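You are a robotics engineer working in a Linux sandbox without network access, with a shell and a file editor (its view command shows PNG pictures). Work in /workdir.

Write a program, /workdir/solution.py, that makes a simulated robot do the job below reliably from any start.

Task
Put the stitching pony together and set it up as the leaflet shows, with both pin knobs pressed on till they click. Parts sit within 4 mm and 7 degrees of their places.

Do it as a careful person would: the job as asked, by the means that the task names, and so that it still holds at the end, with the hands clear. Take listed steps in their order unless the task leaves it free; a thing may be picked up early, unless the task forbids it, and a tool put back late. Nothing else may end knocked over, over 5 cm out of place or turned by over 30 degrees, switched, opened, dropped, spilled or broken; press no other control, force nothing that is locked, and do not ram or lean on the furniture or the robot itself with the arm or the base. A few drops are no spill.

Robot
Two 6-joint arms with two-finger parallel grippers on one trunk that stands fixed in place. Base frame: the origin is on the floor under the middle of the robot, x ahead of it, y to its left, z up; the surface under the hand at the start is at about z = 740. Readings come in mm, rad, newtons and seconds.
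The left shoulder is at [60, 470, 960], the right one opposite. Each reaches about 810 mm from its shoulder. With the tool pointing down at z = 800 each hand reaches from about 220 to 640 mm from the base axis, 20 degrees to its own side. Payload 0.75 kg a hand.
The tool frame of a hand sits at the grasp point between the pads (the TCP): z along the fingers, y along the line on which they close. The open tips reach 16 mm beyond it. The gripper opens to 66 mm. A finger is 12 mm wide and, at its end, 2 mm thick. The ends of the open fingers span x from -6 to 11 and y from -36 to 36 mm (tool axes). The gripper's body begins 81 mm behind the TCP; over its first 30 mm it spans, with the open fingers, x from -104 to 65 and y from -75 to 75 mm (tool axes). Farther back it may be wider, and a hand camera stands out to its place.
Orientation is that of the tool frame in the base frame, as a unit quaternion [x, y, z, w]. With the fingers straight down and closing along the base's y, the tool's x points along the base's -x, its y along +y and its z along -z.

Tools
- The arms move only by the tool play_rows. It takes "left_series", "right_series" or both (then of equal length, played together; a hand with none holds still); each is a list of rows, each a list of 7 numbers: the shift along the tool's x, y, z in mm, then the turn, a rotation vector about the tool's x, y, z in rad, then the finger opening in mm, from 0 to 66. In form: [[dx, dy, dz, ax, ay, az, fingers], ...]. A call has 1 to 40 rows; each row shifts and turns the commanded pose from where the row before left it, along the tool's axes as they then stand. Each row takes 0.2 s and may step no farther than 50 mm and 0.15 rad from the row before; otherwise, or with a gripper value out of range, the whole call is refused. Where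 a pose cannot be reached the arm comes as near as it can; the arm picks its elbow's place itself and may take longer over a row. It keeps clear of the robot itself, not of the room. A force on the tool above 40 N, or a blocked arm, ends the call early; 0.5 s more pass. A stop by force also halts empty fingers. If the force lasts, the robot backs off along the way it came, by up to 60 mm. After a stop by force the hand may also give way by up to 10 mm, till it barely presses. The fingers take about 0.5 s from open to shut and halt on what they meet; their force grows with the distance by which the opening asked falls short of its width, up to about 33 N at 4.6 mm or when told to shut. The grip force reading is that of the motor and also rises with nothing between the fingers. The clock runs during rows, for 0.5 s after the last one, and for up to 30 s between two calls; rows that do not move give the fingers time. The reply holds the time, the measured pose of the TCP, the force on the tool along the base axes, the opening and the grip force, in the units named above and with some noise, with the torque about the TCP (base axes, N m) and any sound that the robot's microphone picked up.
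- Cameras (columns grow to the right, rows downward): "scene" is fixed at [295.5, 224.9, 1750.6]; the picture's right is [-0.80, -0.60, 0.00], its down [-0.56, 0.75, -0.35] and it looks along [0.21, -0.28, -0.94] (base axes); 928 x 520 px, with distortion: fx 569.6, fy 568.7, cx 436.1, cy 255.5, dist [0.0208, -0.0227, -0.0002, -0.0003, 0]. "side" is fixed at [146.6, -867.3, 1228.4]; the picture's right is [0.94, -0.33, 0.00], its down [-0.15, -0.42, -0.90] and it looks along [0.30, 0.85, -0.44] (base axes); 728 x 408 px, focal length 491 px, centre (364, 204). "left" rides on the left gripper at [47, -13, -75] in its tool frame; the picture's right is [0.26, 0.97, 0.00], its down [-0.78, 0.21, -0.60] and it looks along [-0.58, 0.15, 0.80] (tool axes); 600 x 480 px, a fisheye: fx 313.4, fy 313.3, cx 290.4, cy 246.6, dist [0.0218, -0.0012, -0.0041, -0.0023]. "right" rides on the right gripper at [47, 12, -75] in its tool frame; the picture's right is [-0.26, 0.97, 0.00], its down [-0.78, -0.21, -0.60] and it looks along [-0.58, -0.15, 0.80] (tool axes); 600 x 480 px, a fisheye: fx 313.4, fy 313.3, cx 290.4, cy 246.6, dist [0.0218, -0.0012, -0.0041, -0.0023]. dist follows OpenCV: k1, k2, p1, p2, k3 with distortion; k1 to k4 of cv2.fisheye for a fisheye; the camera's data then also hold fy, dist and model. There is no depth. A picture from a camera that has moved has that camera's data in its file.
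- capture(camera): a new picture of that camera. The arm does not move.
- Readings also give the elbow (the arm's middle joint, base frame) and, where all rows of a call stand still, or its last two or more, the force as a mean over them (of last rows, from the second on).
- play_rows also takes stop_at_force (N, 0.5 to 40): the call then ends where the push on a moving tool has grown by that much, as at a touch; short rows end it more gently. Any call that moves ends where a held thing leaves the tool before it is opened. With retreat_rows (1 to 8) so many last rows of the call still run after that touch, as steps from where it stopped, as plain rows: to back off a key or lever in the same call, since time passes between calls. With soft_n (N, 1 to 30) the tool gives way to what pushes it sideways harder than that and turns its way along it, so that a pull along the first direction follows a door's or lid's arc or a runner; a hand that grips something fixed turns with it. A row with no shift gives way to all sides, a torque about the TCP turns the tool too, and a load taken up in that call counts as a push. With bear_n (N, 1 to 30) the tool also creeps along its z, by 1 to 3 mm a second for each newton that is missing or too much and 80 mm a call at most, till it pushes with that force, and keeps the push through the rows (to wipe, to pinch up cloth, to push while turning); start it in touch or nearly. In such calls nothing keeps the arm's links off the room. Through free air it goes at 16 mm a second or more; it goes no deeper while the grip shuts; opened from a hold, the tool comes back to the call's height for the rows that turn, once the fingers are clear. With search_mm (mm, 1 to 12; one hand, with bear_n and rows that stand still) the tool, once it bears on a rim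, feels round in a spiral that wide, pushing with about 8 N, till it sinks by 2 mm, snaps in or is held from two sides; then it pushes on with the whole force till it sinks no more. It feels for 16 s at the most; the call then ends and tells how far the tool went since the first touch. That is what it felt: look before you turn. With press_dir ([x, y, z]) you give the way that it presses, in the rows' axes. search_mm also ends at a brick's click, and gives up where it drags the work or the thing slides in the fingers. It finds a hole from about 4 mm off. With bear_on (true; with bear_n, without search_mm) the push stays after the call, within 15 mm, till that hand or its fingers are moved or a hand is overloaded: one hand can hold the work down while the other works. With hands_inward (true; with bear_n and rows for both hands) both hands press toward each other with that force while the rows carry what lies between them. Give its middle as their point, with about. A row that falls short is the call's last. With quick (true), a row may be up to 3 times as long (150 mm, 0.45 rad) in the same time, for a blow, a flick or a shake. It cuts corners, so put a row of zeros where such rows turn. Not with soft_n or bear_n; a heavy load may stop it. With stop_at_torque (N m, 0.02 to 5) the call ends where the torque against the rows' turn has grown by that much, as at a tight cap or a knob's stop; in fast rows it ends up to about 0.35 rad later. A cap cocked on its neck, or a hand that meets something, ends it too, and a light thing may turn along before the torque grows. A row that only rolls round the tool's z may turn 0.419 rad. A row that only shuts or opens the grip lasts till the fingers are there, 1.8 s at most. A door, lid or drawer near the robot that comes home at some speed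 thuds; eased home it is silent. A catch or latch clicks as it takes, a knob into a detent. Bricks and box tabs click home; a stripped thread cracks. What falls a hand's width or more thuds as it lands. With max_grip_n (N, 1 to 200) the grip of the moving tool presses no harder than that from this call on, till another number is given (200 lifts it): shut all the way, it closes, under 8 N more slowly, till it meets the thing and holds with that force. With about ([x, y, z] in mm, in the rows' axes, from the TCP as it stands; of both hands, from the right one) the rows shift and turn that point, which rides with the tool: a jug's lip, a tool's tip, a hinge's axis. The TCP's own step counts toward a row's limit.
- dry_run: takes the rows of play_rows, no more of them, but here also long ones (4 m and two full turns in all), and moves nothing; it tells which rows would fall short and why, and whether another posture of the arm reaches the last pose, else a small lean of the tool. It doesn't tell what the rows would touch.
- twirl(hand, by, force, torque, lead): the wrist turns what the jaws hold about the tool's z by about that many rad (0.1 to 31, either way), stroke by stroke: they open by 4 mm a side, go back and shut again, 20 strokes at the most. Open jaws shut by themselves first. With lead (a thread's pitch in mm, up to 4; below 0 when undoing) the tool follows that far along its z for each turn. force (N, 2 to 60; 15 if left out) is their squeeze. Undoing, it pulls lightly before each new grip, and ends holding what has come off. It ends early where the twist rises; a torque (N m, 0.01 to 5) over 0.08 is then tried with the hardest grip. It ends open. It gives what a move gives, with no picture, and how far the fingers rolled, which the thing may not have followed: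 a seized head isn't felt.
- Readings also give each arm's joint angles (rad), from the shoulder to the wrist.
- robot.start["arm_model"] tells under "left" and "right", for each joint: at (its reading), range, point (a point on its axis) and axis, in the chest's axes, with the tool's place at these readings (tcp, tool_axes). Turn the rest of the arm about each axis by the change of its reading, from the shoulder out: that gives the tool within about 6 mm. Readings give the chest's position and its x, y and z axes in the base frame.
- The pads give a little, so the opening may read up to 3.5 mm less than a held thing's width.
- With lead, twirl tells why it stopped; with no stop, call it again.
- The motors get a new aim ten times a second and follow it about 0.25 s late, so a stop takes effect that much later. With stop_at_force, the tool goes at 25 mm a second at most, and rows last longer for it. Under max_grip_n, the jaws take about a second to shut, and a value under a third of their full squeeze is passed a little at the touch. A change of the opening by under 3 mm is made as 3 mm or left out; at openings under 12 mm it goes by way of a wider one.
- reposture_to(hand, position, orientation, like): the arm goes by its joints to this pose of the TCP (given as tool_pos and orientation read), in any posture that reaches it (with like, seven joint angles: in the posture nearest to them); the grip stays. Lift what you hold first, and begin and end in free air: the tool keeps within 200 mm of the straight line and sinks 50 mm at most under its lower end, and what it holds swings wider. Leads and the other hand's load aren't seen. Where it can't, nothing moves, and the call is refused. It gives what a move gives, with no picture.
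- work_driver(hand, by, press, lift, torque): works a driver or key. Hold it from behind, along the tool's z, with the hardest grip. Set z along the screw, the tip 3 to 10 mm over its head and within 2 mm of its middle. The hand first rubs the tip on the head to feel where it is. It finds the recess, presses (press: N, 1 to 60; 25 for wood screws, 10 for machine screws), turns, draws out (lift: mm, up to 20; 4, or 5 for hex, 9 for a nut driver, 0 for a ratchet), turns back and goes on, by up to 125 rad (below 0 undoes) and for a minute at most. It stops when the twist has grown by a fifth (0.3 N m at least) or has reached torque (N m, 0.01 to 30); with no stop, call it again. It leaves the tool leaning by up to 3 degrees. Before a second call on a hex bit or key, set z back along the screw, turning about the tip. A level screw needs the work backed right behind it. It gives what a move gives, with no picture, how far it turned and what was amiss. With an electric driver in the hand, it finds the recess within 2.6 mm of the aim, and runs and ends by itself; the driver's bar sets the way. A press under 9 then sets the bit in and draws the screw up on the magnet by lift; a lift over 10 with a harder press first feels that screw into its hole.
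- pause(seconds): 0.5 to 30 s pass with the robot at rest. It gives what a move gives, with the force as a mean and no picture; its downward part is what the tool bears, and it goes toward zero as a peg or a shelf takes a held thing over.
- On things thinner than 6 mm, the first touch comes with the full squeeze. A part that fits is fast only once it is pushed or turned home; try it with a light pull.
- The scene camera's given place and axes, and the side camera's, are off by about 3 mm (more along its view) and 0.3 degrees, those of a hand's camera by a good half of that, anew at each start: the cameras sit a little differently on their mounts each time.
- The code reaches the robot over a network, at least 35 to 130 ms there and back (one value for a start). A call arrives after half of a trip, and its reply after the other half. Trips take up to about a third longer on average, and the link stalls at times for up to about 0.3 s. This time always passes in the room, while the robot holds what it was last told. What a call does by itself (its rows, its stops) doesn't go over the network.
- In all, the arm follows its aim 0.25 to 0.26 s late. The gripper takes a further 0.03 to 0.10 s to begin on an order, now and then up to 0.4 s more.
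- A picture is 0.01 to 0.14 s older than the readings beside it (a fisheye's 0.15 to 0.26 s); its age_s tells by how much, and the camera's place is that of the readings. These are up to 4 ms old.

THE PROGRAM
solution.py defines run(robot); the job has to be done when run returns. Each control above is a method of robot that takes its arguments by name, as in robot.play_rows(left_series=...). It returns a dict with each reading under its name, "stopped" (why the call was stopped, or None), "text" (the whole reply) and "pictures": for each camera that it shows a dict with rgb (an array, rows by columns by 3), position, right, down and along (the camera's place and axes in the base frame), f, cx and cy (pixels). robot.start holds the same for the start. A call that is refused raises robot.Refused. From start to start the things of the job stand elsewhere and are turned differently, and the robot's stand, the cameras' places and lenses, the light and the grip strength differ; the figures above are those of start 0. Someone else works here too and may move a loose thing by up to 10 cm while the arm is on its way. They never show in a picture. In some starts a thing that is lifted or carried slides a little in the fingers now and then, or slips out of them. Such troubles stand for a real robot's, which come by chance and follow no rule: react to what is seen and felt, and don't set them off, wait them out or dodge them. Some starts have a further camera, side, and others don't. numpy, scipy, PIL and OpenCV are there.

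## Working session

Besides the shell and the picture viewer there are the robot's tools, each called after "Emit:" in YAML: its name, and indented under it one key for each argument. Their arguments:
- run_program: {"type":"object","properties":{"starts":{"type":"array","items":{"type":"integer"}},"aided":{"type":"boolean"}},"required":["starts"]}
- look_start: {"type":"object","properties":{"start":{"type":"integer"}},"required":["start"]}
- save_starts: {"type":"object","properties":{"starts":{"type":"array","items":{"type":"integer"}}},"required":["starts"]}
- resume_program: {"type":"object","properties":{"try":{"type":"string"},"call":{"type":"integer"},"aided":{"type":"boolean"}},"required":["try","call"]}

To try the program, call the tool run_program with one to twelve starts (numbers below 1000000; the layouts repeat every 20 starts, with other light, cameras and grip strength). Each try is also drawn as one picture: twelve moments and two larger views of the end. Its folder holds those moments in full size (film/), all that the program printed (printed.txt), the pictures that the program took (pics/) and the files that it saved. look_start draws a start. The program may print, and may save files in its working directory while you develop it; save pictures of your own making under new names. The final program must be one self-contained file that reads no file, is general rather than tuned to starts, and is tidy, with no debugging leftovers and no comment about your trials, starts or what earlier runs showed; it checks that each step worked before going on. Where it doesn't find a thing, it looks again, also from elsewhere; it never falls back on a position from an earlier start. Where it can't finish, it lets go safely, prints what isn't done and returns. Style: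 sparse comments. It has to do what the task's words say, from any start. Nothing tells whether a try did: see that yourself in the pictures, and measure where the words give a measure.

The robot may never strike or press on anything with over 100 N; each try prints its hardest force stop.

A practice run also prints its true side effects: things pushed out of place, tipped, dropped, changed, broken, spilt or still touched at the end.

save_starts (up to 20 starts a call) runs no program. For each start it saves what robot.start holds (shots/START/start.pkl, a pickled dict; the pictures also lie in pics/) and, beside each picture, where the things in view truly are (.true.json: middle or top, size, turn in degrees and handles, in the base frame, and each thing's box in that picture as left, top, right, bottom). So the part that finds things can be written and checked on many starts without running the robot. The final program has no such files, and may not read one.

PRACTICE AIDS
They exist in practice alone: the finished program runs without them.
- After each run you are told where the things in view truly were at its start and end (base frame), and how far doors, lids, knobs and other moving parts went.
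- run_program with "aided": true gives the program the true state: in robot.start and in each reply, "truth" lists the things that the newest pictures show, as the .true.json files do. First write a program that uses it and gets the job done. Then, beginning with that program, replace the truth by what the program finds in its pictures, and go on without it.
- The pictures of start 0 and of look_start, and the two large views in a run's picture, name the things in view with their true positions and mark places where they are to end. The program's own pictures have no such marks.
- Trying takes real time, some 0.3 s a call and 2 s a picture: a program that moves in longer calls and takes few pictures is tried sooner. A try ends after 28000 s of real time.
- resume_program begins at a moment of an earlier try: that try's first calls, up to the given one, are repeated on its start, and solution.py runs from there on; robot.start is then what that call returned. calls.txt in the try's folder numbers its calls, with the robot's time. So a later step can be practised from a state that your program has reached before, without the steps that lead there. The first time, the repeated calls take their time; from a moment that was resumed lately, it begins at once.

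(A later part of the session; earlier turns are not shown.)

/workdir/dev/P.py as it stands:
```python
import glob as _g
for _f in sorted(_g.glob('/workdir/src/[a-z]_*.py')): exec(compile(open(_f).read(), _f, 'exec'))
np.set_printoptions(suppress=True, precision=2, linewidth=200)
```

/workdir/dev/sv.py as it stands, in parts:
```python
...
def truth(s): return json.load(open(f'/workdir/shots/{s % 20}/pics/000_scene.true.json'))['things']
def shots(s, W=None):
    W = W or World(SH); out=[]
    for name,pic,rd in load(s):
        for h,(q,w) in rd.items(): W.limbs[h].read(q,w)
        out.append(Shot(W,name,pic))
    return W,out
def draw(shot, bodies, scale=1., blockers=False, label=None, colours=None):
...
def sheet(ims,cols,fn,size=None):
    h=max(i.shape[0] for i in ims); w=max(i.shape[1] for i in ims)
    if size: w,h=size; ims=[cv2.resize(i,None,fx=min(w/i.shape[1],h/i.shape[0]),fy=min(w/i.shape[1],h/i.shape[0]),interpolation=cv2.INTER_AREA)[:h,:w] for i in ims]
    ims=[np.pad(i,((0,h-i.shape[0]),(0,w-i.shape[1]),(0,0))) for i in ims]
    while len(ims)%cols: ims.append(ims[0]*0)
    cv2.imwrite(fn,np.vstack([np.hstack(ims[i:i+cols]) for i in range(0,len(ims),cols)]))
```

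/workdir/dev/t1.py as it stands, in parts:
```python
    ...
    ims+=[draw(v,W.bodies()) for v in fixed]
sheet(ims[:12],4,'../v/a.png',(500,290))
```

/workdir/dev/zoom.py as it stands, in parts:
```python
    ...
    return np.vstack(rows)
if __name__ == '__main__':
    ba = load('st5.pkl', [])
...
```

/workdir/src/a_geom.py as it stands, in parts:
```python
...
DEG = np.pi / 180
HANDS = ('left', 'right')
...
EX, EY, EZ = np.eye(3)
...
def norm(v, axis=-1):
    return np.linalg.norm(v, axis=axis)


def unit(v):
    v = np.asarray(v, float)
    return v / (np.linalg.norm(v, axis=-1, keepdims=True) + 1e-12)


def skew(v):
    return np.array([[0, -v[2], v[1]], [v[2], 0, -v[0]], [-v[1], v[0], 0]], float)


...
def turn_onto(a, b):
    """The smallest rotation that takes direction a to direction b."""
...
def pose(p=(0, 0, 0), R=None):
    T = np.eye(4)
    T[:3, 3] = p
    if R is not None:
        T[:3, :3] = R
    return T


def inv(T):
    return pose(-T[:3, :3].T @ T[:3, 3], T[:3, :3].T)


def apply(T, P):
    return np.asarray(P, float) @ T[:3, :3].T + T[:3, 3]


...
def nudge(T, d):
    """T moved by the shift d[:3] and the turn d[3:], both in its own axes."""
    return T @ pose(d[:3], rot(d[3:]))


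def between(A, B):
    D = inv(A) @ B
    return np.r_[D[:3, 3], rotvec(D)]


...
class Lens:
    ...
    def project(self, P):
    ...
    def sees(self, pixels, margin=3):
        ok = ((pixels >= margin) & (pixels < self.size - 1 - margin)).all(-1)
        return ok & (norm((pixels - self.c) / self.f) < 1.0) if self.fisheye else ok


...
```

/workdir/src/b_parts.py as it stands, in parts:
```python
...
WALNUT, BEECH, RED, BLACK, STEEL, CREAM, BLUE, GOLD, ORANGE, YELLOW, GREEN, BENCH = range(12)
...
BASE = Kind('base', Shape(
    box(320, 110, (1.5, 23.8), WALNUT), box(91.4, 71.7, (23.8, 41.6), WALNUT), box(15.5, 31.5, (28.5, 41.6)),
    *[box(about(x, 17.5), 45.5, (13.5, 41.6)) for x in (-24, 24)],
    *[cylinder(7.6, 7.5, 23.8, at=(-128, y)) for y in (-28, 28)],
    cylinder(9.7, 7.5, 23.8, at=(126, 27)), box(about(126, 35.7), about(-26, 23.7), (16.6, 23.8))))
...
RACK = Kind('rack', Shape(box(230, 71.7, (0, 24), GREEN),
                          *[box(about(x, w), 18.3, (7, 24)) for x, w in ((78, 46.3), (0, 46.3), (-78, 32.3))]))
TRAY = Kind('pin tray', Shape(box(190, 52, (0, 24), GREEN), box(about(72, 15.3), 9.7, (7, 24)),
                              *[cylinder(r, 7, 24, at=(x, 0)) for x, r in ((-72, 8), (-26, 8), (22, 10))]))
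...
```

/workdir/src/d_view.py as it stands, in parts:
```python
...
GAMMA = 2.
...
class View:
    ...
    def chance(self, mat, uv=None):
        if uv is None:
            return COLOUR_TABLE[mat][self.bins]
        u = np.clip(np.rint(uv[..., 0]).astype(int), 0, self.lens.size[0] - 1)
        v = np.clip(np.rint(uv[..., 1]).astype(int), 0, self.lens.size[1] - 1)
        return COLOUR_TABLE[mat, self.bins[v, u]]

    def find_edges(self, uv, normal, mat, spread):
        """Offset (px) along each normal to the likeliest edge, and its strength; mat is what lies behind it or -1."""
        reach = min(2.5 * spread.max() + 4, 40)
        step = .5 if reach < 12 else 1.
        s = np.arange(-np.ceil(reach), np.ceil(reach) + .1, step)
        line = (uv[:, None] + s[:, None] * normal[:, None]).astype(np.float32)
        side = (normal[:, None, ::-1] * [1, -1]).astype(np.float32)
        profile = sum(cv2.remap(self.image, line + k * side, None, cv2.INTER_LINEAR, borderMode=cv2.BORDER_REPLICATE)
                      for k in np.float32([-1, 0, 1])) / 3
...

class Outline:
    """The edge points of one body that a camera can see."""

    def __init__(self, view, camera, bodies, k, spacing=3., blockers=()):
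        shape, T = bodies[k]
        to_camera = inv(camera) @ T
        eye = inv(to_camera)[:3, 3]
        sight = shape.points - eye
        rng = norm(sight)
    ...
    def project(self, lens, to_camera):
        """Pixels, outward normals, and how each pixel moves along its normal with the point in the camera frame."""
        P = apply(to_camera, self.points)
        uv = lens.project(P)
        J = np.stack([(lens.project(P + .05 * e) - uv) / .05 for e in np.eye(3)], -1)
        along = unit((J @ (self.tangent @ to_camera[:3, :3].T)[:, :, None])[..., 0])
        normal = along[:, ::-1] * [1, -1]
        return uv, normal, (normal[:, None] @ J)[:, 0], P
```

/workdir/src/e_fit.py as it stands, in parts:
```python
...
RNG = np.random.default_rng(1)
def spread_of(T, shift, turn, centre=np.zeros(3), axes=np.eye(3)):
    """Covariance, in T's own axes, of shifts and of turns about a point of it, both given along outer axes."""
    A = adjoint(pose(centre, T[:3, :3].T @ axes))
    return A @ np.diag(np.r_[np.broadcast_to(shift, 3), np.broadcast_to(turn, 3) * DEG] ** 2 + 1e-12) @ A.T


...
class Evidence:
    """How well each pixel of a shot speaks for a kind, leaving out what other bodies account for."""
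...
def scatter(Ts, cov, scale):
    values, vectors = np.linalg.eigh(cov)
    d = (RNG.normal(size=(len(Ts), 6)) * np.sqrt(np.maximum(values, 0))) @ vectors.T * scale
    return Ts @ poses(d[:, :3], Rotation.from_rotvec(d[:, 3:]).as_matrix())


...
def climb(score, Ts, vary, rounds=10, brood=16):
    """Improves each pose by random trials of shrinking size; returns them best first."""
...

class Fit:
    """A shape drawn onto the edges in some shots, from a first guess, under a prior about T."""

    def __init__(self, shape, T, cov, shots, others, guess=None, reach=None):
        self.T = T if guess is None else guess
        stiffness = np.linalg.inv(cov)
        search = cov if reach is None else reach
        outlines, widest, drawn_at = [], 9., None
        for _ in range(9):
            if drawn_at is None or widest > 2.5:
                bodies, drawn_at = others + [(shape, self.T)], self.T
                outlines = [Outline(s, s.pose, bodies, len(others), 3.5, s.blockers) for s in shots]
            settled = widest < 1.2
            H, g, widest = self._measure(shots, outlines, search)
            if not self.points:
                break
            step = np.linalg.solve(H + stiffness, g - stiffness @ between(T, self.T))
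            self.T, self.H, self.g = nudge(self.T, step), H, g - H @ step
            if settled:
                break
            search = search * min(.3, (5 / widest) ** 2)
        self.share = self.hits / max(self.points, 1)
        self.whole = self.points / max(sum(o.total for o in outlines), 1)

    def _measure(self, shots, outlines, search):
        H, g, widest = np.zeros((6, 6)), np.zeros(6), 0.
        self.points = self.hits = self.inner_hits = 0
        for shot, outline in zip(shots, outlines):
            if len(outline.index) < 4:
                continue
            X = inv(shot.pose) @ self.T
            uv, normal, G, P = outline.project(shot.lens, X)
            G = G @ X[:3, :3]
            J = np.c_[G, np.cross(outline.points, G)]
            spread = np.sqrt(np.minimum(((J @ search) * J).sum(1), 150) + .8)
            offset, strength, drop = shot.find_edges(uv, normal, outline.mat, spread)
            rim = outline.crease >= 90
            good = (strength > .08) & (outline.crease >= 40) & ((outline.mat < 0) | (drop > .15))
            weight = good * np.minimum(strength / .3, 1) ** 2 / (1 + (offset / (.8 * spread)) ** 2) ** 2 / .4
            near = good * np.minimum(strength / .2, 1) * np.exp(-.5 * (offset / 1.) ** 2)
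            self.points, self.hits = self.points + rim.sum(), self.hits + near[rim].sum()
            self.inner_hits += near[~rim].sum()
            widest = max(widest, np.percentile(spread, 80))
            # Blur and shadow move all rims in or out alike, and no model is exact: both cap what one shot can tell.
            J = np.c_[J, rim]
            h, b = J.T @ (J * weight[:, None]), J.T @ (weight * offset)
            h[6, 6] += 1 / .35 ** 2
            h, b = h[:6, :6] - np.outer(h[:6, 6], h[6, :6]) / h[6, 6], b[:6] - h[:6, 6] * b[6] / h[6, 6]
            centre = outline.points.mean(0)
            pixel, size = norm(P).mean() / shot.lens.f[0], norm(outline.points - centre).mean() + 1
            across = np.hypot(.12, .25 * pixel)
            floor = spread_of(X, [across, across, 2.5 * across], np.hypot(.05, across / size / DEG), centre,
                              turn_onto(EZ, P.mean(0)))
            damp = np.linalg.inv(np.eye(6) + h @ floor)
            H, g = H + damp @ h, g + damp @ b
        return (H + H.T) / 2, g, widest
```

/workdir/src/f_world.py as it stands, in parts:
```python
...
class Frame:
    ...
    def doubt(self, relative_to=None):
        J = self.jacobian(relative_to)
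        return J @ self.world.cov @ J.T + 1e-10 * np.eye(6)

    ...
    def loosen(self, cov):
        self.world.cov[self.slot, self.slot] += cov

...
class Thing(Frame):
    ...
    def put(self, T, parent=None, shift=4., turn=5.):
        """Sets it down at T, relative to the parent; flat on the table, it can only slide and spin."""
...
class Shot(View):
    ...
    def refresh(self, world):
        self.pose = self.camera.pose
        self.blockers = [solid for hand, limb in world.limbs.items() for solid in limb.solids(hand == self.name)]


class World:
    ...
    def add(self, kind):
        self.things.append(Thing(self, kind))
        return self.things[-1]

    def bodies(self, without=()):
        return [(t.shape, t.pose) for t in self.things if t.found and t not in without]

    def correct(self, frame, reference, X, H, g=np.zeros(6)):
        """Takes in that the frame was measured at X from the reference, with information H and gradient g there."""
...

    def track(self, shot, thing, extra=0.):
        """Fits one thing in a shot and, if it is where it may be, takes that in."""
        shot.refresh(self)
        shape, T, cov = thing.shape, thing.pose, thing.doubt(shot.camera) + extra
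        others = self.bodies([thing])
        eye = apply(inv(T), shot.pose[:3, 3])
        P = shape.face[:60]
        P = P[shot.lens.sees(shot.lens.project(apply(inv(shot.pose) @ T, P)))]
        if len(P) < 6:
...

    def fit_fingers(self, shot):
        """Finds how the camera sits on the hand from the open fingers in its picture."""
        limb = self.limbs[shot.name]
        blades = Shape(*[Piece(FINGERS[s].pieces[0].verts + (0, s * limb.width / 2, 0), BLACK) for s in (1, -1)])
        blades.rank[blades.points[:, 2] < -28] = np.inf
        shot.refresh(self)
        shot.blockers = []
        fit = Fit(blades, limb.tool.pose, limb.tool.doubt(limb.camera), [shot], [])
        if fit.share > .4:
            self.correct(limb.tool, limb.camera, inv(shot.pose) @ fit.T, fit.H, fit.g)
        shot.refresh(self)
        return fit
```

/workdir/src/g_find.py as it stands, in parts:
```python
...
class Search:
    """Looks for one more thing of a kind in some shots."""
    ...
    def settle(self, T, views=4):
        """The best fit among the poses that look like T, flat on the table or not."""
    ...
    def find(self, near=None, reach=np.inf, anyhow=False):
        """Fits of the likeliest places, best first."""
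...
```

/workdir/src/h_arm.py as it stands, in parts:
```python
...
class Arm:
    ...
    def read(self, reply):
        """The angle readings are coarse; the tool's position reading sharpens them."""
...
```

View /workdir/start0/pics/000_scene.png

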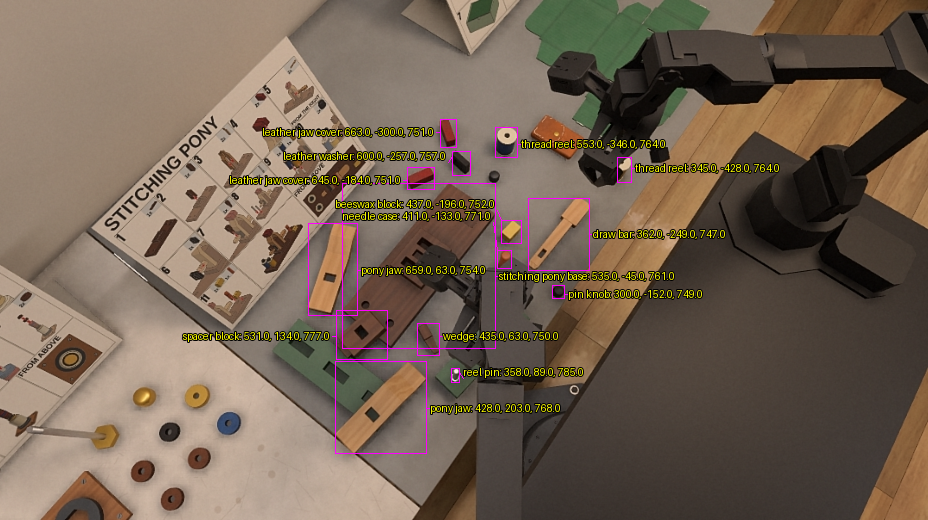

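```bash
cd /workdir/dev; cat > t2.py <<'EOF'
from sv import *
import sys
for s in map(int,sys.argv[1:]):
    W,S=shots(s); fixed=S[:2]; t=time.time()
    def recall(shot):
        for h,(q,w) in shot.readings.items(): W.limbs[h].read(q,w)
        shot.refresh(W)
    for kind in (BASE,RACK,TRAY):
        th=W.add(kind); F=Search(kind,fixed,W.bodies()).find()
        if F: th.put(F[0].T, None, 8, 2.5)
    fx=W.things[:3]
    for shot in S[:14]:
        recall(shot); out=[]
        if shot.name in HANDS:
            f=W.fit_fingers(shot); out.append(f'fingers {f.share:.2f} {f.points}')
        for th in fx:
            f=W.track(shot,th)
            out.append('-' if f is None else f'{th.kind.name} {f.good:d} {f.share:.2f} {f.points} s{f.surprise:.1f}')
        print(shot.name,out)
    print(time.time()-t,[ (th.pose[:3,3].round(1)) for th in fx], truth(s)[0]['centre'], [(l.joints.zeros/DEG).round(1) for l in W.limbs.values()])
    ims=[]
    for shot in S[2:14]:
        recall(shot); ims.append(draw(shot,W.bodies(),blockers=True))
    sheet(ims,4,'../v/a.png',(480,384))
EOF
python3 t2.py 1
```

```text
scene ['base 1 0.75 397 s1.5', 'rack 1 0.90 236 s1.7', 'pin tray 1 0.86 170 s1.3']
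side ['base 1 0.84 308 s1.0', 'rack 1 0.93 230 s1.0', 'pin tray 1 0.85 126 s0.4']
left ['fingers 0.80 186', 'base 1 0.61 577 s1.3', 'rack 1 0.82 303 s3.2', 'pin tray 1 0.42 139 s1.1']
left ['fingers 0.78 186', 'base 0 0.29 472 s2.3', 'rack 1 0.94 105 s1.8', 'pin tray 1 0.66 239 s1.4']
left ['fingers 0.91 186', 'base 1 0.60 432 s2.1', 'rack 1 0.76 281 s1.9', 'pin tray 1 0.68 173 s1.8']
left ['fingers 0.82 186', 'base 1 0.61 260 s2.2', 'rack 1 0.75 247 s1.3', '-']
left ['fingers 0.85 186', 'base 1 0.75 325 s1.5', 'rack 1 0.89 314 s1.4', 'pin tray 1 0.81 109 s0.8']
left ['fingers 0.80 186', 'base 1 0.75 308 s1.5', 'rack 1 0.90 316 s1.1', 'pin tray 1 0.86 171 s0.7']
right ['fingers 0.77 186', 'base 1 0.49 539 s3.1', 'rack 0 0.16 62 s0.6', 'pin tray 0 0.21 208 s0.9']
right ['fingers 0.76 186', 'base 0 0.20 427 s2.7', 'rack 0 0.21 81 s0.6', 'pin tray 0 0.31 183 s0.8']
right ['fingers 0.87 186', 'base 0 0.40 410 s1.7', 'rack 0 0.18 157 s0.3', 'pin tray 0 0.37 124 s1.1']
right ['fingers 0.81 186', 'base 1 0.42 286 s0.7', 'rack 0 0.22 31 s0.6', '-']
right ['fingers 0.85 186', 'base 0 0.20 302 s1.1', 'rack 0 0.17 123 s1.2', 'pin tray 0 0.18 101 s0.6']
right ['fingers 0.77 186', 'base 0 0.23 375 s1.9', 'rack 0 0.25 139 s1.4', 'pin tray 0 0.17 83 s1.5']
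1.9592490196228027 [array([480.6,   8.5, 740.1]), array([476.2, 258.9, 739.9]), array([325.8,  94.1, 740.1])] [485.0, 5.0, 761.0] [array([-0.9, -0.6,  0.6,  2.1, -0.8, -3.6]), array([-1.6, -0.1, -0.3,  4.4,  1.7,  1.5])]
```

View /workdir/v/a.png

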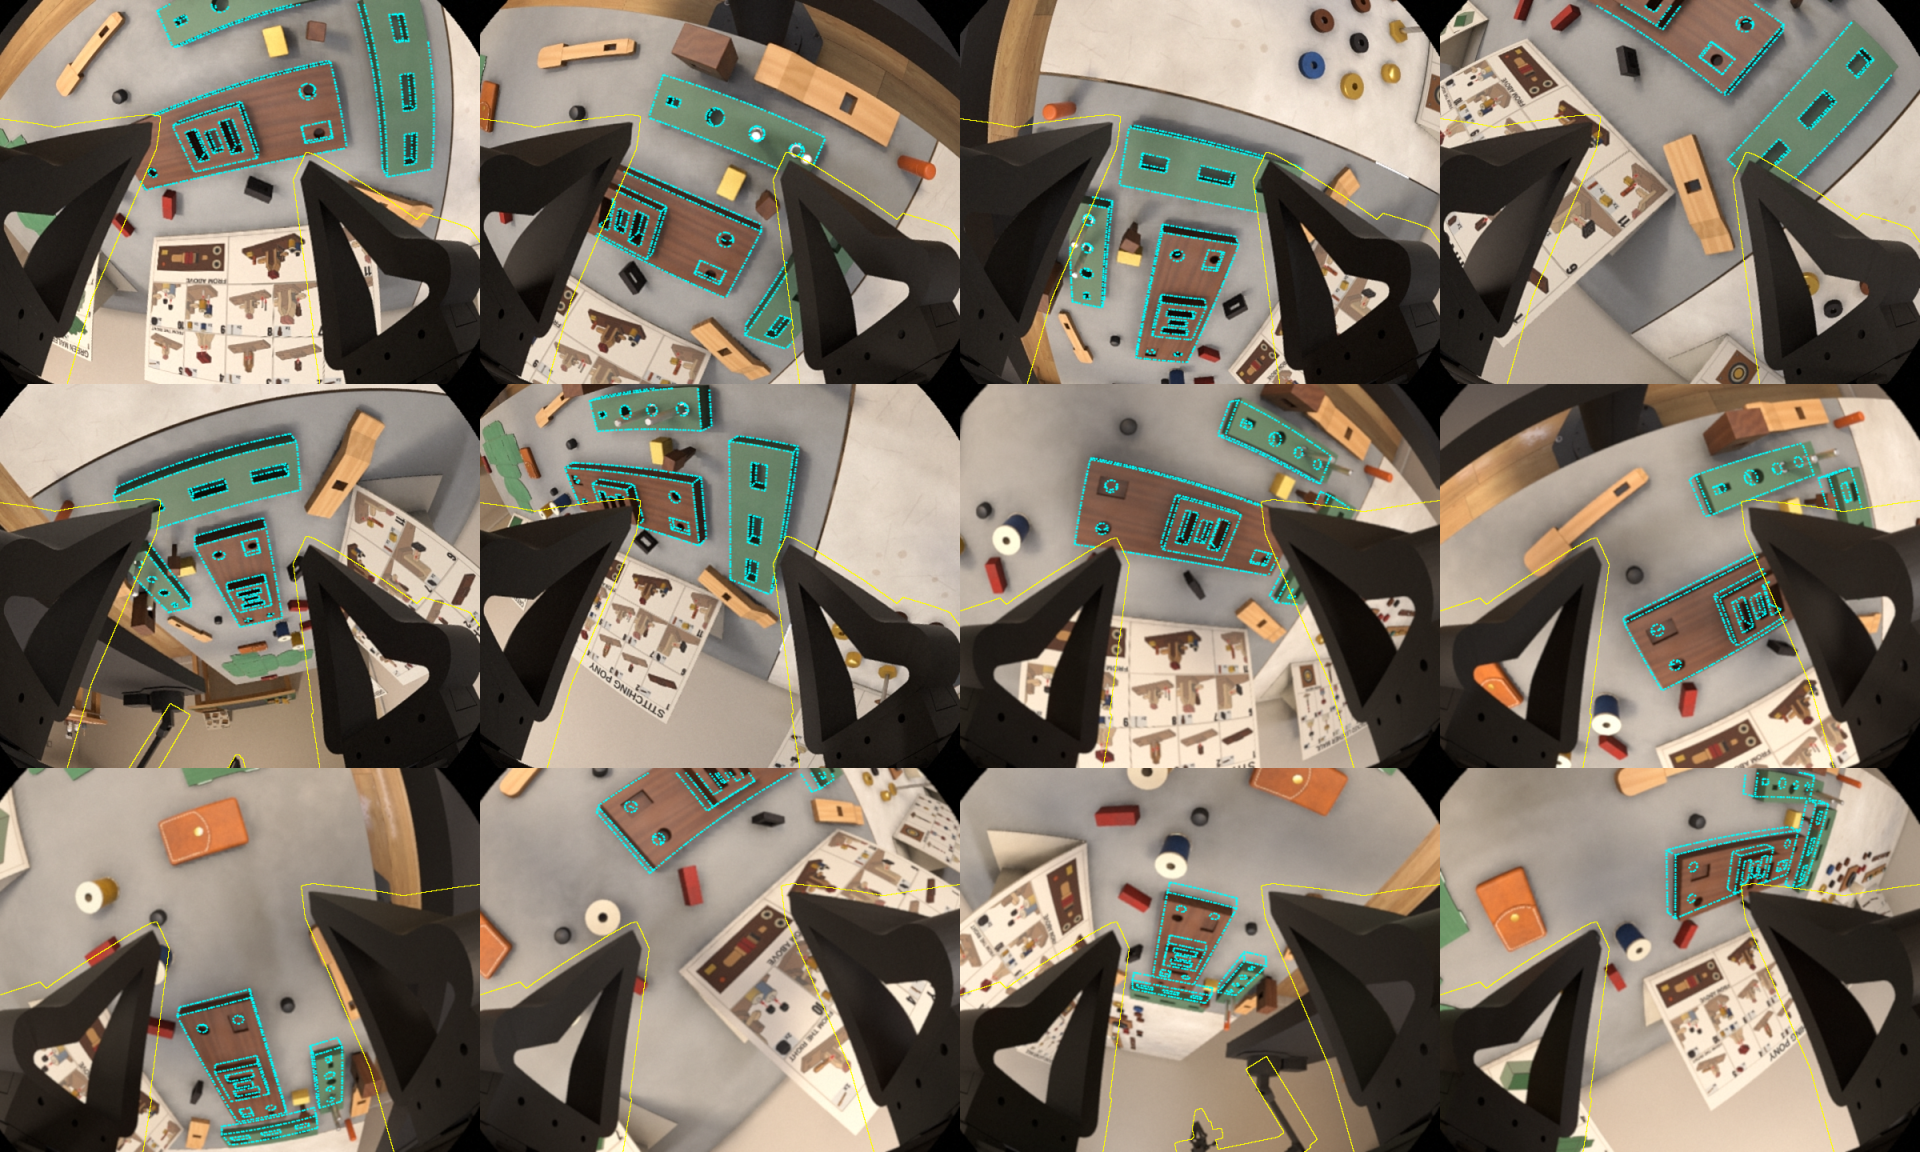

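```bash
cd /workdir; python3 - <<'EOF'
import re
p='src/f_world.py'; s=open(p).read()
a=s.index('    def track(self, shot, thing'); b=s.index('    def fit_fingers')
s=s[:a]+'''    def recall(self, readings):
        for hand, (q, width) in readings.items():
            self.limbs[hand].read(q, width)

    def haze(self, shot, thing, cov):
        """How far (px) the thing may be from where it is expected in the shot; None if it is out of view."""
        X = inv(shot.pose) @ thing.pose
        P = thing.shape.face[:60]
        P = P[shot.lens.sees(shot.lens.project(apply(X, P)))]
        if len(P) < 6:
            return None
        rays = P[::6] - inv(X)[:3, 3]
        levers, sight = np.array([np.c_[np.eye(3), -skew(p)] for p in P[::6]]), unit(rays)[:, :, None]
        levers -= sight * (sight.transpose(0, 2, 1) @ levers)
        return np.sqrt(np.einsum('nij,jk,nik->n', levers, cov, levers).max()) * shot.lens.f[0] / norm(rays).mean()

    def match_colours(self, shot, thing, cov, haze):
        T, shape = thing.pose, thing.shape
        evidence, stiffness = Evidence(shot, thing.kind, self.bodies([thing]), 1 + haze / 25), np.linalg.inv(cov)

        def score(Ts):
            D = inv(T) @ Ts
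            d = np.c_[D[:, :3, 3], Rotation.from_matrix(D[:, :3, :3]).as_rotvec()]
            return evidence.score(Ts, 500) - shape.area / 1500 * ((d @ stiffness) * d).sum(1)
        trials = scatter(np.tile(T, (300, 1, 1)), cov, 1.2)
        best = climb(score, trials[np.argsort(-score(trials))[:3]], lambda Ts, s: scatter(Ts, cov, .8 * s), 14)[0][0]
        return best, evidence.fill(best)

    def track_roughly(self, shot, thing):
        shot.refresh(self)
        cov, shape = thing.doubt(shot.camera), thing.shape
        haze = self.haze(shot, thing, cov)
        if haze is not None:
            T, fill = self.match_colours(shot, thing, cov, haze)
            if fill[0] > max(.5 * fill[1], .1 * shape.area):
                X = inv(shot.pose) @ T
                loose = spread_of(X, (4, 4, 14), np.array([16, 16, 5]) / shape.radius / DEG, shape.middle,
                                  turn_onto(EZ, apply(X, shape.middle)))
                self.correct(thing, shot.camera, X, np.linalg.inv(loose))
                shot.refresh(self)

    def track(self, shot, thing, extra=0.):
        """Fits one thing in a shot and, if it is where it may be, takes that in."""
        shot.refresh(self)
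        T, cov = thing.pose, thing.doubt(shot.camera) + extra
        haze, guess, reach = self.haze(shot, thing, cov), None, None
        if haze is None:
            return None
        if haze > 5 and STEEL not in thing.kind.mats:
            guess, reach = self.match_colours(shot, thing, cov, haze)[0], cov * (4 / haze) ** 2
        fit = Fit(thing.shape, T, cov, [shot], self.bodies([thing]), guess, reach)
        if fit.points < 8:
            return None
        d = between(T, fit.T)
        fit.surprise = np.sqrt(d @ np.linalg.solve(cov, d))
        fit.good = fit.share > .45 and fit.hits > 6 and fit.surprise < 5.5
        if fit.good:
            thing.loosen(extra)
            self.correct(thing, shot.camera, inv(shot.pose) @ fit.T, fit.H, fit.g)
            shot.refresh(self)
        return fit

'''+s[b:]
open(p,'w').write(s)
EOF
cd dev; cat > t2.py <<'EOF'
from sv import *
import sys
def boot(s,side=True,verbose=False):
    W,S=shots(s); S=S[:14]
    if not side: del S[1]
    fixed=[v for v in S if v.name not in HANDS]
    def each():
        for shot in S:
            W.recall(shot.readings); shot.refresh(W); yield shot
    for kind in (BASE,RACK,TRAY):
        th=W.add(kind); F=Search(kind,fixed,W.bodies()).find()
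        if F: th.put(F[0].T, None, 8, 2.5)
    fx=W.things[:3]
    for shot in each():
        if shot.name in HANDS: W.fit_fingers(shot)
        W.track_roughly(shot,fx[0])
    for shot in each():
        for th in fx: W.track_roughly(shot,th)
    z0=[(l.joints.zeros/DEG).round(1) for l in W.limbs.values()]
    list(each())
    for th in fx:
        f=Search(th.kind,S,W.bodies([th])).settle(th.pose,6); th.put(f.T,None,4,1.)
    out=[]
    for shot in each():
        for th in fx:
            f=W.track(shot,th); out.append(np.nan if f is None else f.share)
    list(each())
    return W,S,np.reshape(out,(-1,3)),z0
if __name__=='__main__':
  for s in map(int,sys.argv[1:]):
    t=time.time(); W,S,out,z0=boot(s); T=W.things[0].pose
    print(s,round(time.time()-t,1),(T[:2,3]-truth(s)[0]['centre'][:2]).round(1),round(np.arctan2(T[1,0],T[0,0])/DEG-truth(s)[0]['yaw'],1),np.array([(l.joints.zeros/DEG-z).round(1) for z,l in zip(z0,W.limbs.values())]).ravel())
    print('   ',' | '.join(' '.join('-' if np.isnan(x) else str(int(x*10)) for x in col) for col in out.T))
  sheet([draw(shot,W.bodies(),blockers=True) for shot in S[2:14]],4,'../v/a.png',(480,384))
EOF
python3 t2.py 0 1 2 3 4 5 6 7 8 9 > /tmp/o1 & python3 t2.py 10 11 12 13 14 15 16 17 18 19 > /tmp/o2; wait; cat /tmp/o1 /tmp/o2
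```

```text
0 6.8 [ 1.7 -0.2] 0.1 [ 0.1  0.1  0.1  0.  -0.4 -0.4 -0.3  0.3  0.5 -0.2 -0.6  0.3]
    8 8 8 8 8 8 7 7 5 6 5 3 3 5 | 6 6 5 7 4 5 6 6 1 - 1 2 2 0 | 7 8 7 8 7 - 8 8 3 1 3 - 3 1
1 6.7 [-1.6  2.4] 0.0 [-0.1  0.4  0.1  0.1 -0.3 -0.1 -0.4  0.4 -0.2  0.1  0.2 -0.2]
    8 9 8 9 8 8 8 9 8 9 8 8 8 8 | 8 9 9 9 8 7 9 9 8 8 9 9 7 8 | 8 8 9 7 8 - 8 8 8 7 8 - 8 8
2 6.2 [ 2.  -3.8] -0.2 [ 0.4  0.3 -0.1  0.1  0.1 -0.1 -0.2  0.   0.5  0.1 -0.3  0.1]
    8 9 8 9 9 9 8 9 5 6 4 4 3 5 | 8 9 9 9 9 8 9 9 1 - 0 1 2 4 | 6 7 7 9 6 8 8 8 1 2 1 - 4 5
3 6.5 [-1.4  2.5] 0.2 [ 0.   0.3  0.3 -0.2 -0.1 -0.1 -0.1  0.5 -0.2 -0.2  0.3 -0. ]
    8 8 8 9 8 9 8 9 8 9 8 9 8 9 | 9 9 9 9 8 7 9 9 8 9 9 9 9 9 | 8 6 9 5 8 - 8 7 8 7 4 - 5 6
4 6.7 [1.  5.5] 0.1 [-0.   0.5  0.1 -0.4  0.   0.1 -0.2  0.8 -0.3 -0.2 -0.2 -0.2]
    8 6 8 8 8 8 8 8 4 4 4 4 4 5 | 7 3 8 7 7 8 6 7 3 4 3 2 6 2 | 6 5 7 7 7 8 8 8 1 4 2 - 7 4
5 6.4 [-1.6  4.7] 0.1 [ 0.1  0.4  0.2 -0.1 -0.  -0.  -0.3 -0.1  0.2 -0.  -0.  -0.1]
    8 9 8 9 8 9 8 9 5 5 4 4 7 5 | 9 8 9 8 7 8 8 8 2 1 1 2 8 7 | 8 9 9 6 8 - 8 6 3 4 5 - 7 8
6 6.5 [-3.7 -2.3] 0.0 [-0.1  0.4 -0.   0.   0.5  0.   0.1  0.   0.1  0.  -0.   0.1]
    9 5 9 9 8 8 9 9 3 3 3 4 3 2 | 7 1 9 - 7 5 5 5 2 - - 1 2 1 | 8 4 8 9 7 8 8 8 2 2 2 - 4 4
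7 6.4 [ 3.2 -1. ] 0.1 [ 0.3  0.9 -0.3 -0.1  0.1  0.  -0.3  0.7 -0.2  0.1 -0.3 -0.1]
    9 9 8 9 8 8 8 8 8 8 8 8 8 9 | 9 8 7 7 8 7 7 8 8 8 9 9 9 9 | 8 8 9 7 8 - 8 5 8 7 8 - 8 6
8 6.9 [2.4 0.2] 0.0 [ 0.3  0.8 -0.  -0.6  0.2  0.2 -0.4  0.4  0.   0.2 -0.1 -0.4]
    9 8 8 9 8 8 8 9 7 8 7 9 8 9 | 9 9 8 9 7 7 8 8 8 9 9 7 9 9 | 8 8 9 7 9 - 9 4 8 7 8 - 8 7
9 6.7 [ 4.3 -3.1] -0.2 [ 0.1  0.7  0.1 -0.1 -0.2  0.  -0.1  0.8  0.3 -0.1 -0.4  0.3]
    8 9 8 8 8 8 8 9 5 4 4 4 6 5 | 8 9 9 9 8 8 9 8 1 - 1 1 8 3 | 7 7 7 8 7 - 8 8 4 6 3 - 7 4
10 5.9 [ 0.2 -1. ] -0.4 [ 0.1  0.1  0.2  0.5 -1.2 -0.2 -0.2  0.1  0.3 -0.3 -0.4  0.2]
    9 9 8 9 9 7 9 9 7 7 8 8 9 9 | 9 9 9 9 8 9 8 8 9 9 9 9 9 9 | 8 7 9 8 7 9 9 8 8 8 7 - 8 8
11 6.6 [-1.7 -0.4] -0.5 [ 0.1  0.8 -0.1  0.2 -0.3  0.1 -0.6  0.3  0.   0.1  0.1  0.2]
    8 9 8 8 8 7 7 9 5 5 4 5 6 6 | 7 7 9 9 8 7 8 7 1 1 8 5 4 8 | 7 7 9 5 7 - 8 8 2 2 7 - 6 5
12 6.4 [0.1 3.5] 0.3 [-0.   0.3  0.2 -0.3  0.  -0.  -0.   0.7  0.  -0.   0.2 -0.2]
    8 8 8 9 8 7 7 9 8 9 8 9 8 8 | 8 9 8 8 8 6 9 8 8 8 9 - 8 9 | 7 8 7 5 7 8 7 8 7 6 8 - 8 8
13 6.1 [1.  0.9] 0.2 [ 0.1  0.7 -0.2 -0.1  0.4  0.3 -0.3 -0.1  0.7  0.5 -0.1  0.2]
    9 8 8 9 8 8 8 9 6 8 8 9 8 9 | 8 9 - - 9 9 - 8 - 8 - - 7 8 | 8 8 - 7 8 - 9 6 6 7 8 - 8 8
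14 6.8 [2.1 3.5] 0.5 [-0.2  0.2  0.4 -0.1  0.1 -0.3 -0.3 -0.1  0.5  0.  -0.3  0.2]
    9 8 8 8 8 8 8 8 4 4 3 3 4 5 | 8 7 9 9 7 8 8 8 1 2 8 2 8 2 | 7 9 5 8 7 9 8 8 4 2 8 - 6 5
15 6.5 [-4.1  4.1] 0.2 [-0.4  0.4  0.5  0.2 -1.5 -0.7 -0.2  0.7  0.1 -0.2 -0.3  0.2]
    7 9 8 7 8 4 4 7 5 8 8 8 9 9 | 8 7 7 8 5 2 2 6 7 - 7 9 5 5 | 8 9 7 7 8 - 4 8 4 9 8 - 8 9
16 6.9 [0.8 1.3] 0.2 [-0.3  0.3 -0.2  0.4 -0.3  0.1  0.   0.3  0.3  0.1 -0.3  0.1]
    9 8 6 6 6 4 4 7 8 9 8 8 8 9 | 9 9 2 6 1 2 1 5 9 - 8 9 8 8 | 8 7 3 6 3 5 6 7 7 9 8 - 8 9
17 6.9 [-0.5  1.8] -0.2 [ 0.   0.5 -0.3 -0.1  0.3  0.4 -0.   0.2  0.   0.1 -0.6  0.3]
    8 9 9 9 9 8 8 8 5 5 7 4 8 4 | 9 6 9 9 8 8 8 9 2 - 8 1 9 3 | 8 7 8 8 7 8 8 8 4 1 8 - 7 6
18 6.6 [-3.7 -1. ] -0.5 [ 0.6 -0.   0.1 -0.6  0.2  0.  -0.2 -0.1  0.  -0.1 -0.1  0.1]
    9 4 5 5 7 8 3 8 3 4 3 3 3 2 | 7 2 6 4 5 5 1 6 3 2 2 2 4 2 | 6 1 6 4 6 - 1 5 2 1 2 - 7 4
19 6.8 [ 3.7 -1.3] -0.5 [ 0.1  0.7  0.2 -0.2 -0.2 -0.   0.1 -0.   0.1 -0.  -0.1  0.3]
    8 5 8 8 8 8 8 9 4 3 3 3 4 3 | 8 5 9 7 6 7 7 7 1 1 2 0 5 3 | 8 7 8 5 8 - 8 7 3 1 3 - 7 2
```

```bash
cd /workdir; python3 - <<'EOF'
p='src/d_view.py'; s=open(p).read()
a=s.index('    def find_edges'); b=s.index('class Outline')
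s=s[:a]+'''    def profiles(self, uv, normal, mat, reach, step):
        """Along each normal: the offsets (px), colours, strength of the edges, and how much of mat ends there."""
        s = np.arange(-np.ceil(reach), np.ceil(reach) + .1, step)
        line = (uv[:, None] + s[:, None] * normal[:, None]).astype(np.float32)
        side = (normal[:, None, ::-1] * [1, -1]).astype(np.float32)
        profile = sum(cv2.remap(self.image, line + k * side, None, cv2.INTER_LINEAR, borderMode=cv2.BORDER_REPLICATE)
                      for k in np.float32([-1, 0, 1])) / 3
        n = int(1 / step)
        rise = np.zeros(profile.shape[:2], np.float32)
        rise[:, n:-n] = norm(profile[:, 2 * n:] - profile[:, :-2 * n])
        strength = rise / (.25 * self.grey.mean() + .75 * cv2.blur(profile.mean(2), (4 * n + 1, 1)))
        strength[:, 1:-1] *= (rise[:, 1:-1] >= rise[:, :-2]) & (rise[:, 1:-1] > rise[:, 2:])
        filled = cv2.blur(self.chance(np.maximum(mat, 0)[:, None], line), (3 * n | 1, 1))
        drop, k = np.zeros_like(filled), 3 * n // 2 + n
        drop[:, k:-k] = filled[:, :-2 * k] - filled[:, 2 * k:]
        return s, profile, np.minimum(strength, 1.), np.where(mat[:, None] < 0, np.float32(.6), np.clip(drop, 0, 1))

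    def find_edges(self, uv, normal, mat, spread):
        """Offset (px) along each normal to the likeliest edge, and its strength; mat is what lies behind it or -1."""
        s, profile, strength, drop = self.profiles(uv, normal, mat, min(2.5 * spread.max() + 4, 14), .5)
        score = np.sqrt(strength) * (.25 + .75 * drop) * np.exp(-.5 * (s / spread[:, None]) ** 2)
        best, rows = np.clip(score.argmax(1), 1, len(s) - 2), np.arange(len(uv))
        near = np.clip(best[:, None] + np.arange(-4, 5), 0, len(s) - 1)
        light = np.diff(profile[rows[:, None], near] ** GAMMA, axis=1)
        change = np.maximum((light * light[:, 3:5].sum(1)[:, None]).sum(2), 0) ** 2 + 1e-9
        offset = s[best] + .5 * (change @ np.arange(-3.5, 4)) / change.sum(1)
        found = (np.abs(offset) < 2.5 * spread + 1) & (drop[rows, best] > .15)
        return offset, strength[rows, best] * found


'''+s[b:]
open(p,'w').write(s)
p='src/e_fit.py'; s=open(p).read()
a=s.index('class Fit:')
s=s[:a]+'''class Fit:
    """A shape drawn onto the edges in some shots, from a first guess, under a prior about T."""

    def __init__(self, shape, T, cov, shots, others, guess=None, reach=None):
        self.T = T if guess is None else guess
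        stiffness = np.linalg.inv(cov)
        search = cov if reach is None else reach
        for _ in range(3):
            bodies = others + [(shape, self.T)]
            self.outlines = [(s, Outline(s, s.pose, bodies, len(others), 3.5, s.blockers)) for s in shots]
            moved = self._agree(stiffness, between(T, self.T), search)
            if moved < 2:
                break
            search = search * .3
        for spread in (1.5, 1.1, .95):
            H, g = self._measure(spread)
            step = np.linalg.solve(H + stiffness, g - stiffness @ between(T, self.T))
            self.T, self.H, self.g = nudge(self.T, step), H, g - H @ step
        self.share = self.hits / max(self.points, 1)
        self.whole = self.points / max(sum(o.total for _, o in self.outlines), 1)

    def _lines(self):
        for shot, outline in self.outlines:
            if len(outline.index) >= 4:
                X = inv(shot.pose) @ self.T
                uv, normal, G = outline.project(shot.lens, X)
                G = G @ X[:3, :3]
                yield shot, outline, uv, normal, np.c_[G, np.cross(outline.points, G)]

    def _agree(self, stiffness, strayed, search, starts=48):
        """From many starts at once, slides the outline to where most of it lies on edges; gives the move (px)."""
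        lines = list(self._lines())
        if not lines:
            return 0.
        J = np.vstack([line[-1] for line in lines])
        haze = min(np.percentile(((J @ search) * J).sum(1), 80) ** .5, 14)
        if haze < .8:
            return 0.
        marks = []
        for shot, outline, uv, normal, _ in lines:
            s, _, strength, drop = shot.profiles(uv, normal, outline.mat, 3 * haze + 5, 1.)
            marks.append(np.minimum(strength / .25, 1) * (strength > .08) * (.1 + drop) * (outline.crease >= 40)[:, None])
        marks, rows = np.vstack(marks).astype(np.float32), np.arange(len(J))
        squares, trust = (J[:, :, None] * J[:, None]).reshape(-1, 36), min(1, 60 / len(J))
        d = RNG.multivariate_normal(np.zeros(6), search, starts, check_valid='ignore') * np.linspace(0, 1.6, starts)[:, None]
        for width in np.repeat(np.geomspace(max(haze / 2.5, 1), .9, 4), 2):
            bell = np.exp(-.5 * ((s[:, None] - s) / width) ** 2).astype(np.float32)
            mass, moment = marks @ bell, (marks * s.astype(np.float32)) @ bell
            at = np.clip(np.rint(d @ J.T - s[0]).astype(int), 0, len(s) - 1)
            weight = np.minimum(mass[rows, at], 1)
            target = moment[rows, at] / (mass[rows, at] + 1e-9)
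            gain = 3 * trust / width ** 2
            d = np.linalg.solve(gain * (weight @ squares).reshape(-1, 6, 6) + stiffness,
                                (gain * (weight * target) @ J - stiffness @ strayed)[:, :, None])[..., 0]
        best = d[np.argmax(trust * weight.sum(1) - .4 * (((d + strayed) @ stiffness) * (d + strayed)).sum(1))]
        self.T = nudge(self.T, best)
        return np.percentile(np.abs(J @ best), 90)

    def _measure(self, spread):
        H, g = np.zeros((6, 6)), np.zeros(6)
        self.points = self.hits = self.inner_hits = 0
        for shot, outline, uv, normal, J in self._lines():
            offset, strength = shot.find_edges(uv, normal, outline.mat, np.full(len(uv), spread))
            rim, good = outline.crease >= 90, (strength > .08) & (outline.crease >= 40)
            weight = good * np.minimum(strength / .3, 1) ** 2 / (1 + (offset / (.8 * spread)) ** 2) ** 2 / .4
            near = good * np.minimum(strength / .2, 1) * np.exp(-.5 * offset ** 2)
            self.points, self.hits = self.points + rim.sum(), self.hits + near[rim].sum()
            self.inner_hits += near[~rim].sum()
            # Blur and shadow move all rims in or out alike, and no model is exact: both cap what one shot can tell.
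            J = np.c_[J, rim]
            h, b = J.T @ (J * weight[:, None]), J.T @ (weight * offset)
            h[6, 6] += 1 / .35 ** 2
            h, b = h[:6, :6] - np.outer(h[:6, 6], h[6, :6]) / h[6, 6], b[:6] - h[:6, 6] * b[6] / h[6, 6]
            X, centre = inv(shot.pose) @ self.T, outline.points.mean(0)
            P = apply(X, outline.points)
            pixel, size = norm(P).mean() / shot.lens.f[0], norm(outline.points - centre).mean() + 1
            across = np.hypot(.12, .25 * pixel)
            floor = spread_of(X, [across, across, 2.5 * across], np.hypot(.05, across / size / DEG), centre,
                              turn_onto(EZ, P.mean(0)))
            damp = np.linalg.inv(np.eye(6) + h @ floor)
            H, g = H + damp @ h, g + damp @ b
        return (H + H.T) / 2, g
'''
open(p,'w').write(s)
p='src/d_view.py'; s=open(p).read()
s=s.replace("        return uv, normal, (normal[:, None] @ J)[:, 0], P\n","        return uv, normal, (normal[:, None] @ J)[:, 0]\n")
open(p,'w').write(s)
p='src/f_world.py'; s=open(p).read()
s=s.replace("if haze > 5 and STEEL","if haze > 12 and STEEL").replace("cov * (4 / haze) ** 2","cov * (7 / haze) ** 2")
open(p,'w').write(s)
EOF
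cd dev; export OMP_NUM_THREADS=1 OPENBLAS_NUM_THREADS=1
python3 t2.py 0 1 2 3 4 5 6 7 8 9 > /tmp/o1 & python3 t2.py 10 11 12 13 14 15 16 17 18 19 > /tmp/o2; wait; cat /tmp/o1 /tmp/o2
```

```text
0 5.6 [2.7 1. ] 0.0 [ 0.2  0.1  0.2 -0.2 -0.3 -0.5 -0.2  0.2  0.2 -0.4 -0.9  0.2]
    8 8 8 8 8 8 7 7 8 9 8 8 8 9 | 4 5 4 3 4 3 4 3 4 - 5 3 6 5 | 8 8 7 8 7 - 8 8 8 6 8 - 9 8
1 5.5 [-1.5  2.6] -0.0 [-0.3  0.3  0.1  0.3 -0.4 -0.5 -0.6  0.4 -0.1  0.1  0.2 -0.3]
    8 9 8 9 8 8 8 9 8 9 8 8 8 8 | 8 9 9 9 8 7 9 9 8 8 9 9 7 8 | 8 8 9 7 8 - 8 8 8 7 8 - 8 7
2 5.3 [ 4.  -2.2] -0.1 [ 0.3  0.2 -0.   0.   0.1 -0.1 -0.2  0.7 -0.1 -0.4 -0.8  0.1]
    8 9 9 9 9 9 9 9 5 6 4 4 7 8 | 9 9 9 9 9 8 9 9 1 - 0 8 8 9 | 7 7 7 9 6 9 8 8 1 2 1 - 7 7
3 5.4 [-1.1  3.7] 0.3 [ 0.   0.2  0.3 -0.2 -0.1 -0.1 -0.3  0.4 -0.1  0.1  0.6 -0.1]
    8 8 8 9 8 9 8 9 8 9 8 9 8 9 | 9 9 9 9 8 7 9 9 9 9 9 9 9 9 | 8 6 9 5 8 - 8 7 8 7 4 - 5 6
4 5.5 [2.2 5.8] 0.3 [ 0.2  0.5  0.2 -0.4 -0.1  0.1 -0.7  0.7 -0.3 -0.4 -0.2  0.1]
    8 6 8 8 8 8 8 8 4 3 4 4 8 5 | 7 3 8 7 7 8 6 7 3 4 3 6 8 2 | 7 5 7 7 7 9 8 8 3 5 3 - 8 4
5 5.9 [-1.   4.4] 0.1 [ 0.1  0.5  0.5 -0.3 -0.  -0.1 -0.5  0.2  0.5  0.2 -0.1 -0.2]
    8 9 8 9 8 9 8 9 8 9 8 8 8 9 | 9 8 9 8 7 8 8 8 8 8 8 8 8 8 | 8 9 9 6 8 - 8 6 6 7 8 - 8 8
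6 5.3 [-4.1 -1.4] 0.0 [-0.1  0.3 -0.   0.1  0.4  0.  -0.5  0.6 -0.5 -0.4  0.5 -0.1]
    9 8 9 9 8 8 9 9 8 9 9 9 8 9 | 7 7 9 - 7 5 5 5 9 - - 6 7 6 | 8 8 8 9 7 8 8 8 8 8 9 - 7 9
7 5.7 [ 3.1 -0.9] 0.2 [ 0.6  1.1 -0.4 -0.2  0.1  0.3 -0.4  0.5 -0.1  0.1 -0.1  0.1]
    9 9 8 9 8 8 8 8 8 8 8 8 8 9 | 9 8 7 7 8 7 7 8 8 8 9 9 9 9 | 8 8 9 7 8 - 8 6 8 8 8 - 8 6
8 5.5 [2.3 0.7] 0.1 [ 0.4  0.8 -0.  -0.5  0.3  0.2 -0.5  0.5 -0.   0.1 -0.1 -0.3]
    9 8 8 9 8 8 8 9 8 8 8 9 8 9 | 9 9 8 9 7 7 8 8 8 9 9 7 9 9 | 8 8 9 7 9 - 9 4 8 7 8 - 8 7
9 5.4 [ 4. -1.] -0.1 [ 0.2  0.7  0.1 -0.2 -0.2  0.  -0.1  1.   0.2 -0.2 -0.6  0.2]
    8 9 8 8 8 8 8 9 5 4 4 4 7 5 | 8 9 9 9 8 8 9 8 1 - 1 1 8 3 | 8 7 7 8 7 - 8 8 4 6 3 - 7 4
10 5.4 [ 0.3 -0.7] -0.5 [ 0.2  0.1  0.2  0.4 -0.7  0.  -0.1  0.   0.2 -0.3 -0.3  0.3]
    9 9 9 9 9 8 9 9 8 9 8 8 9 9 | 9 9 9 9 8 9 8 8 9 9 9 9 9 9 | 8 7 9 8 8 9 9 8 8 8 8 - 8 8
11 5.5 [-2.2 -0. ] -0.5 [ 0.   0.8 -0.3  0.2 -0.2  0.1 -0.8  0.6 -0.2  0.2  0.4 -0.2]
    8 9 8 8 8 7 7 9 8 9 8 9 8 9 | 7 7 9 9 8 7 8 7 9 8 9 9 8 9 | 7 7 9 5 7 - 8 8 8 6 8 - 8 6
12 5.6 [1.5 3.6] 0.3 [-0.1  0.4  0.4 -0.4  0.1 -0.  -0.4  0.8  0.8  0.5 -0.4 -0.2]
    8 9 8 9 8 7 7 9 8 8 8 9 8 8 | 8 9 8 8 8 6 9 8 8 8 9 - 8 9 | 7 8 7 5 7 9 7 8 7 6 8 - 8 8
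13 5.3 [0.9 1.1] 0.3 [ 0.1  0.9  0.1  0.  -0.2  0.5 -0.2  0.4 -0.1  0.3 -0.   0.1]
    9 8 8 9 8 8 8 9 9 9 8 9 8 9 | 8 9 - - 9 9 - 8 - 8 - - 7 8 | 8 8 - 7 8 - 9 7 9 7 8 - 8 8
14 5.7 [1.6 2.5] 0.4 [-0.1  0.2  0.4  0.   0.1 -0.3 -0.6  0.6 -0.  -0.  -0.4 -0.4]
    9 8 8 8 8 8 8 8 8 9 9 9 8 9 | 8 7 9 9 7 8 8 8 9 6 9 9 8 8 | 7 9 5 7 7 9 8 8 8 8 9 - 8 9
15 5.5 [-4.1  1. ] -0.0 [-0.1  0.5  0.   0.5 -1.5 -0.3 -0.3  0.5  0.1 -0.  -0.1  0.2]
    7 9 8 8 8 8 8 8 8 9 8 9 9 9 | 8 7 7 8 5 6 6 6 9 - 7 9 6 5 | 8 9 7 7 8 - 7 8 7 9 8 - 8 9
16 5.6 [1.2 1. ] 0.0 [-0.4  0.4  0.2  0.3 -0.3 -0.3  0.   0.2  0.   0.1  0.   0.2]
    9 8 8 9 9 8 8 8 8 9 8 8 8 9 | 9 9 9 9 8 9 8 8 9 - 8 9 8 8 | 8 7 6 8 7 9 8 8 8 9 8 - 8 9
17 5.6 [-0.5  1. ] -0.2 [ 0.2  0.4 -0.3 -0.2  0.6  0.4 -0.2  0.3  0.2  0.1 -0.8  0.3]
    8 9 9 9 9 8 8 8 8 9 9 8 8 9 | 9 6 9 9 8 8 8 9 8 - 8 9 9 7 | 8 7 8 8 7 8 8 8 8 8 8 - 7 9
18 5.3 [-3.4 -1.7] 0.0 [ 0.6  0.3  0.5 -0.1 -0.2 -0.2 -1.2  1.4 -0.7 -0.1  0.5 -0.4]
    9 4 8 9 8 8 8 8 3 5 4 3 7 5 | 7 2 7 7 6 5 6 7 3 4 5 6 6 4 | 7 4 9 6 8 - 8 7 5 2 5 - 7 3
19 5.3 [ 4.  -1.6] -0.4 [ 0.2  0.7  0.2 -0.2 -0.2 -0.  -0.6  0.8 -0.  -0.1  0.1 -0.2]
    8 9 8 9 8 8 8 9 4 4 4 4 6 4 | 8 8 9 8 6 7 7 7 1 8 8 - 6 2 | 8 8 9 5 8 - 9 7 4 3 5 - 8 4
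```

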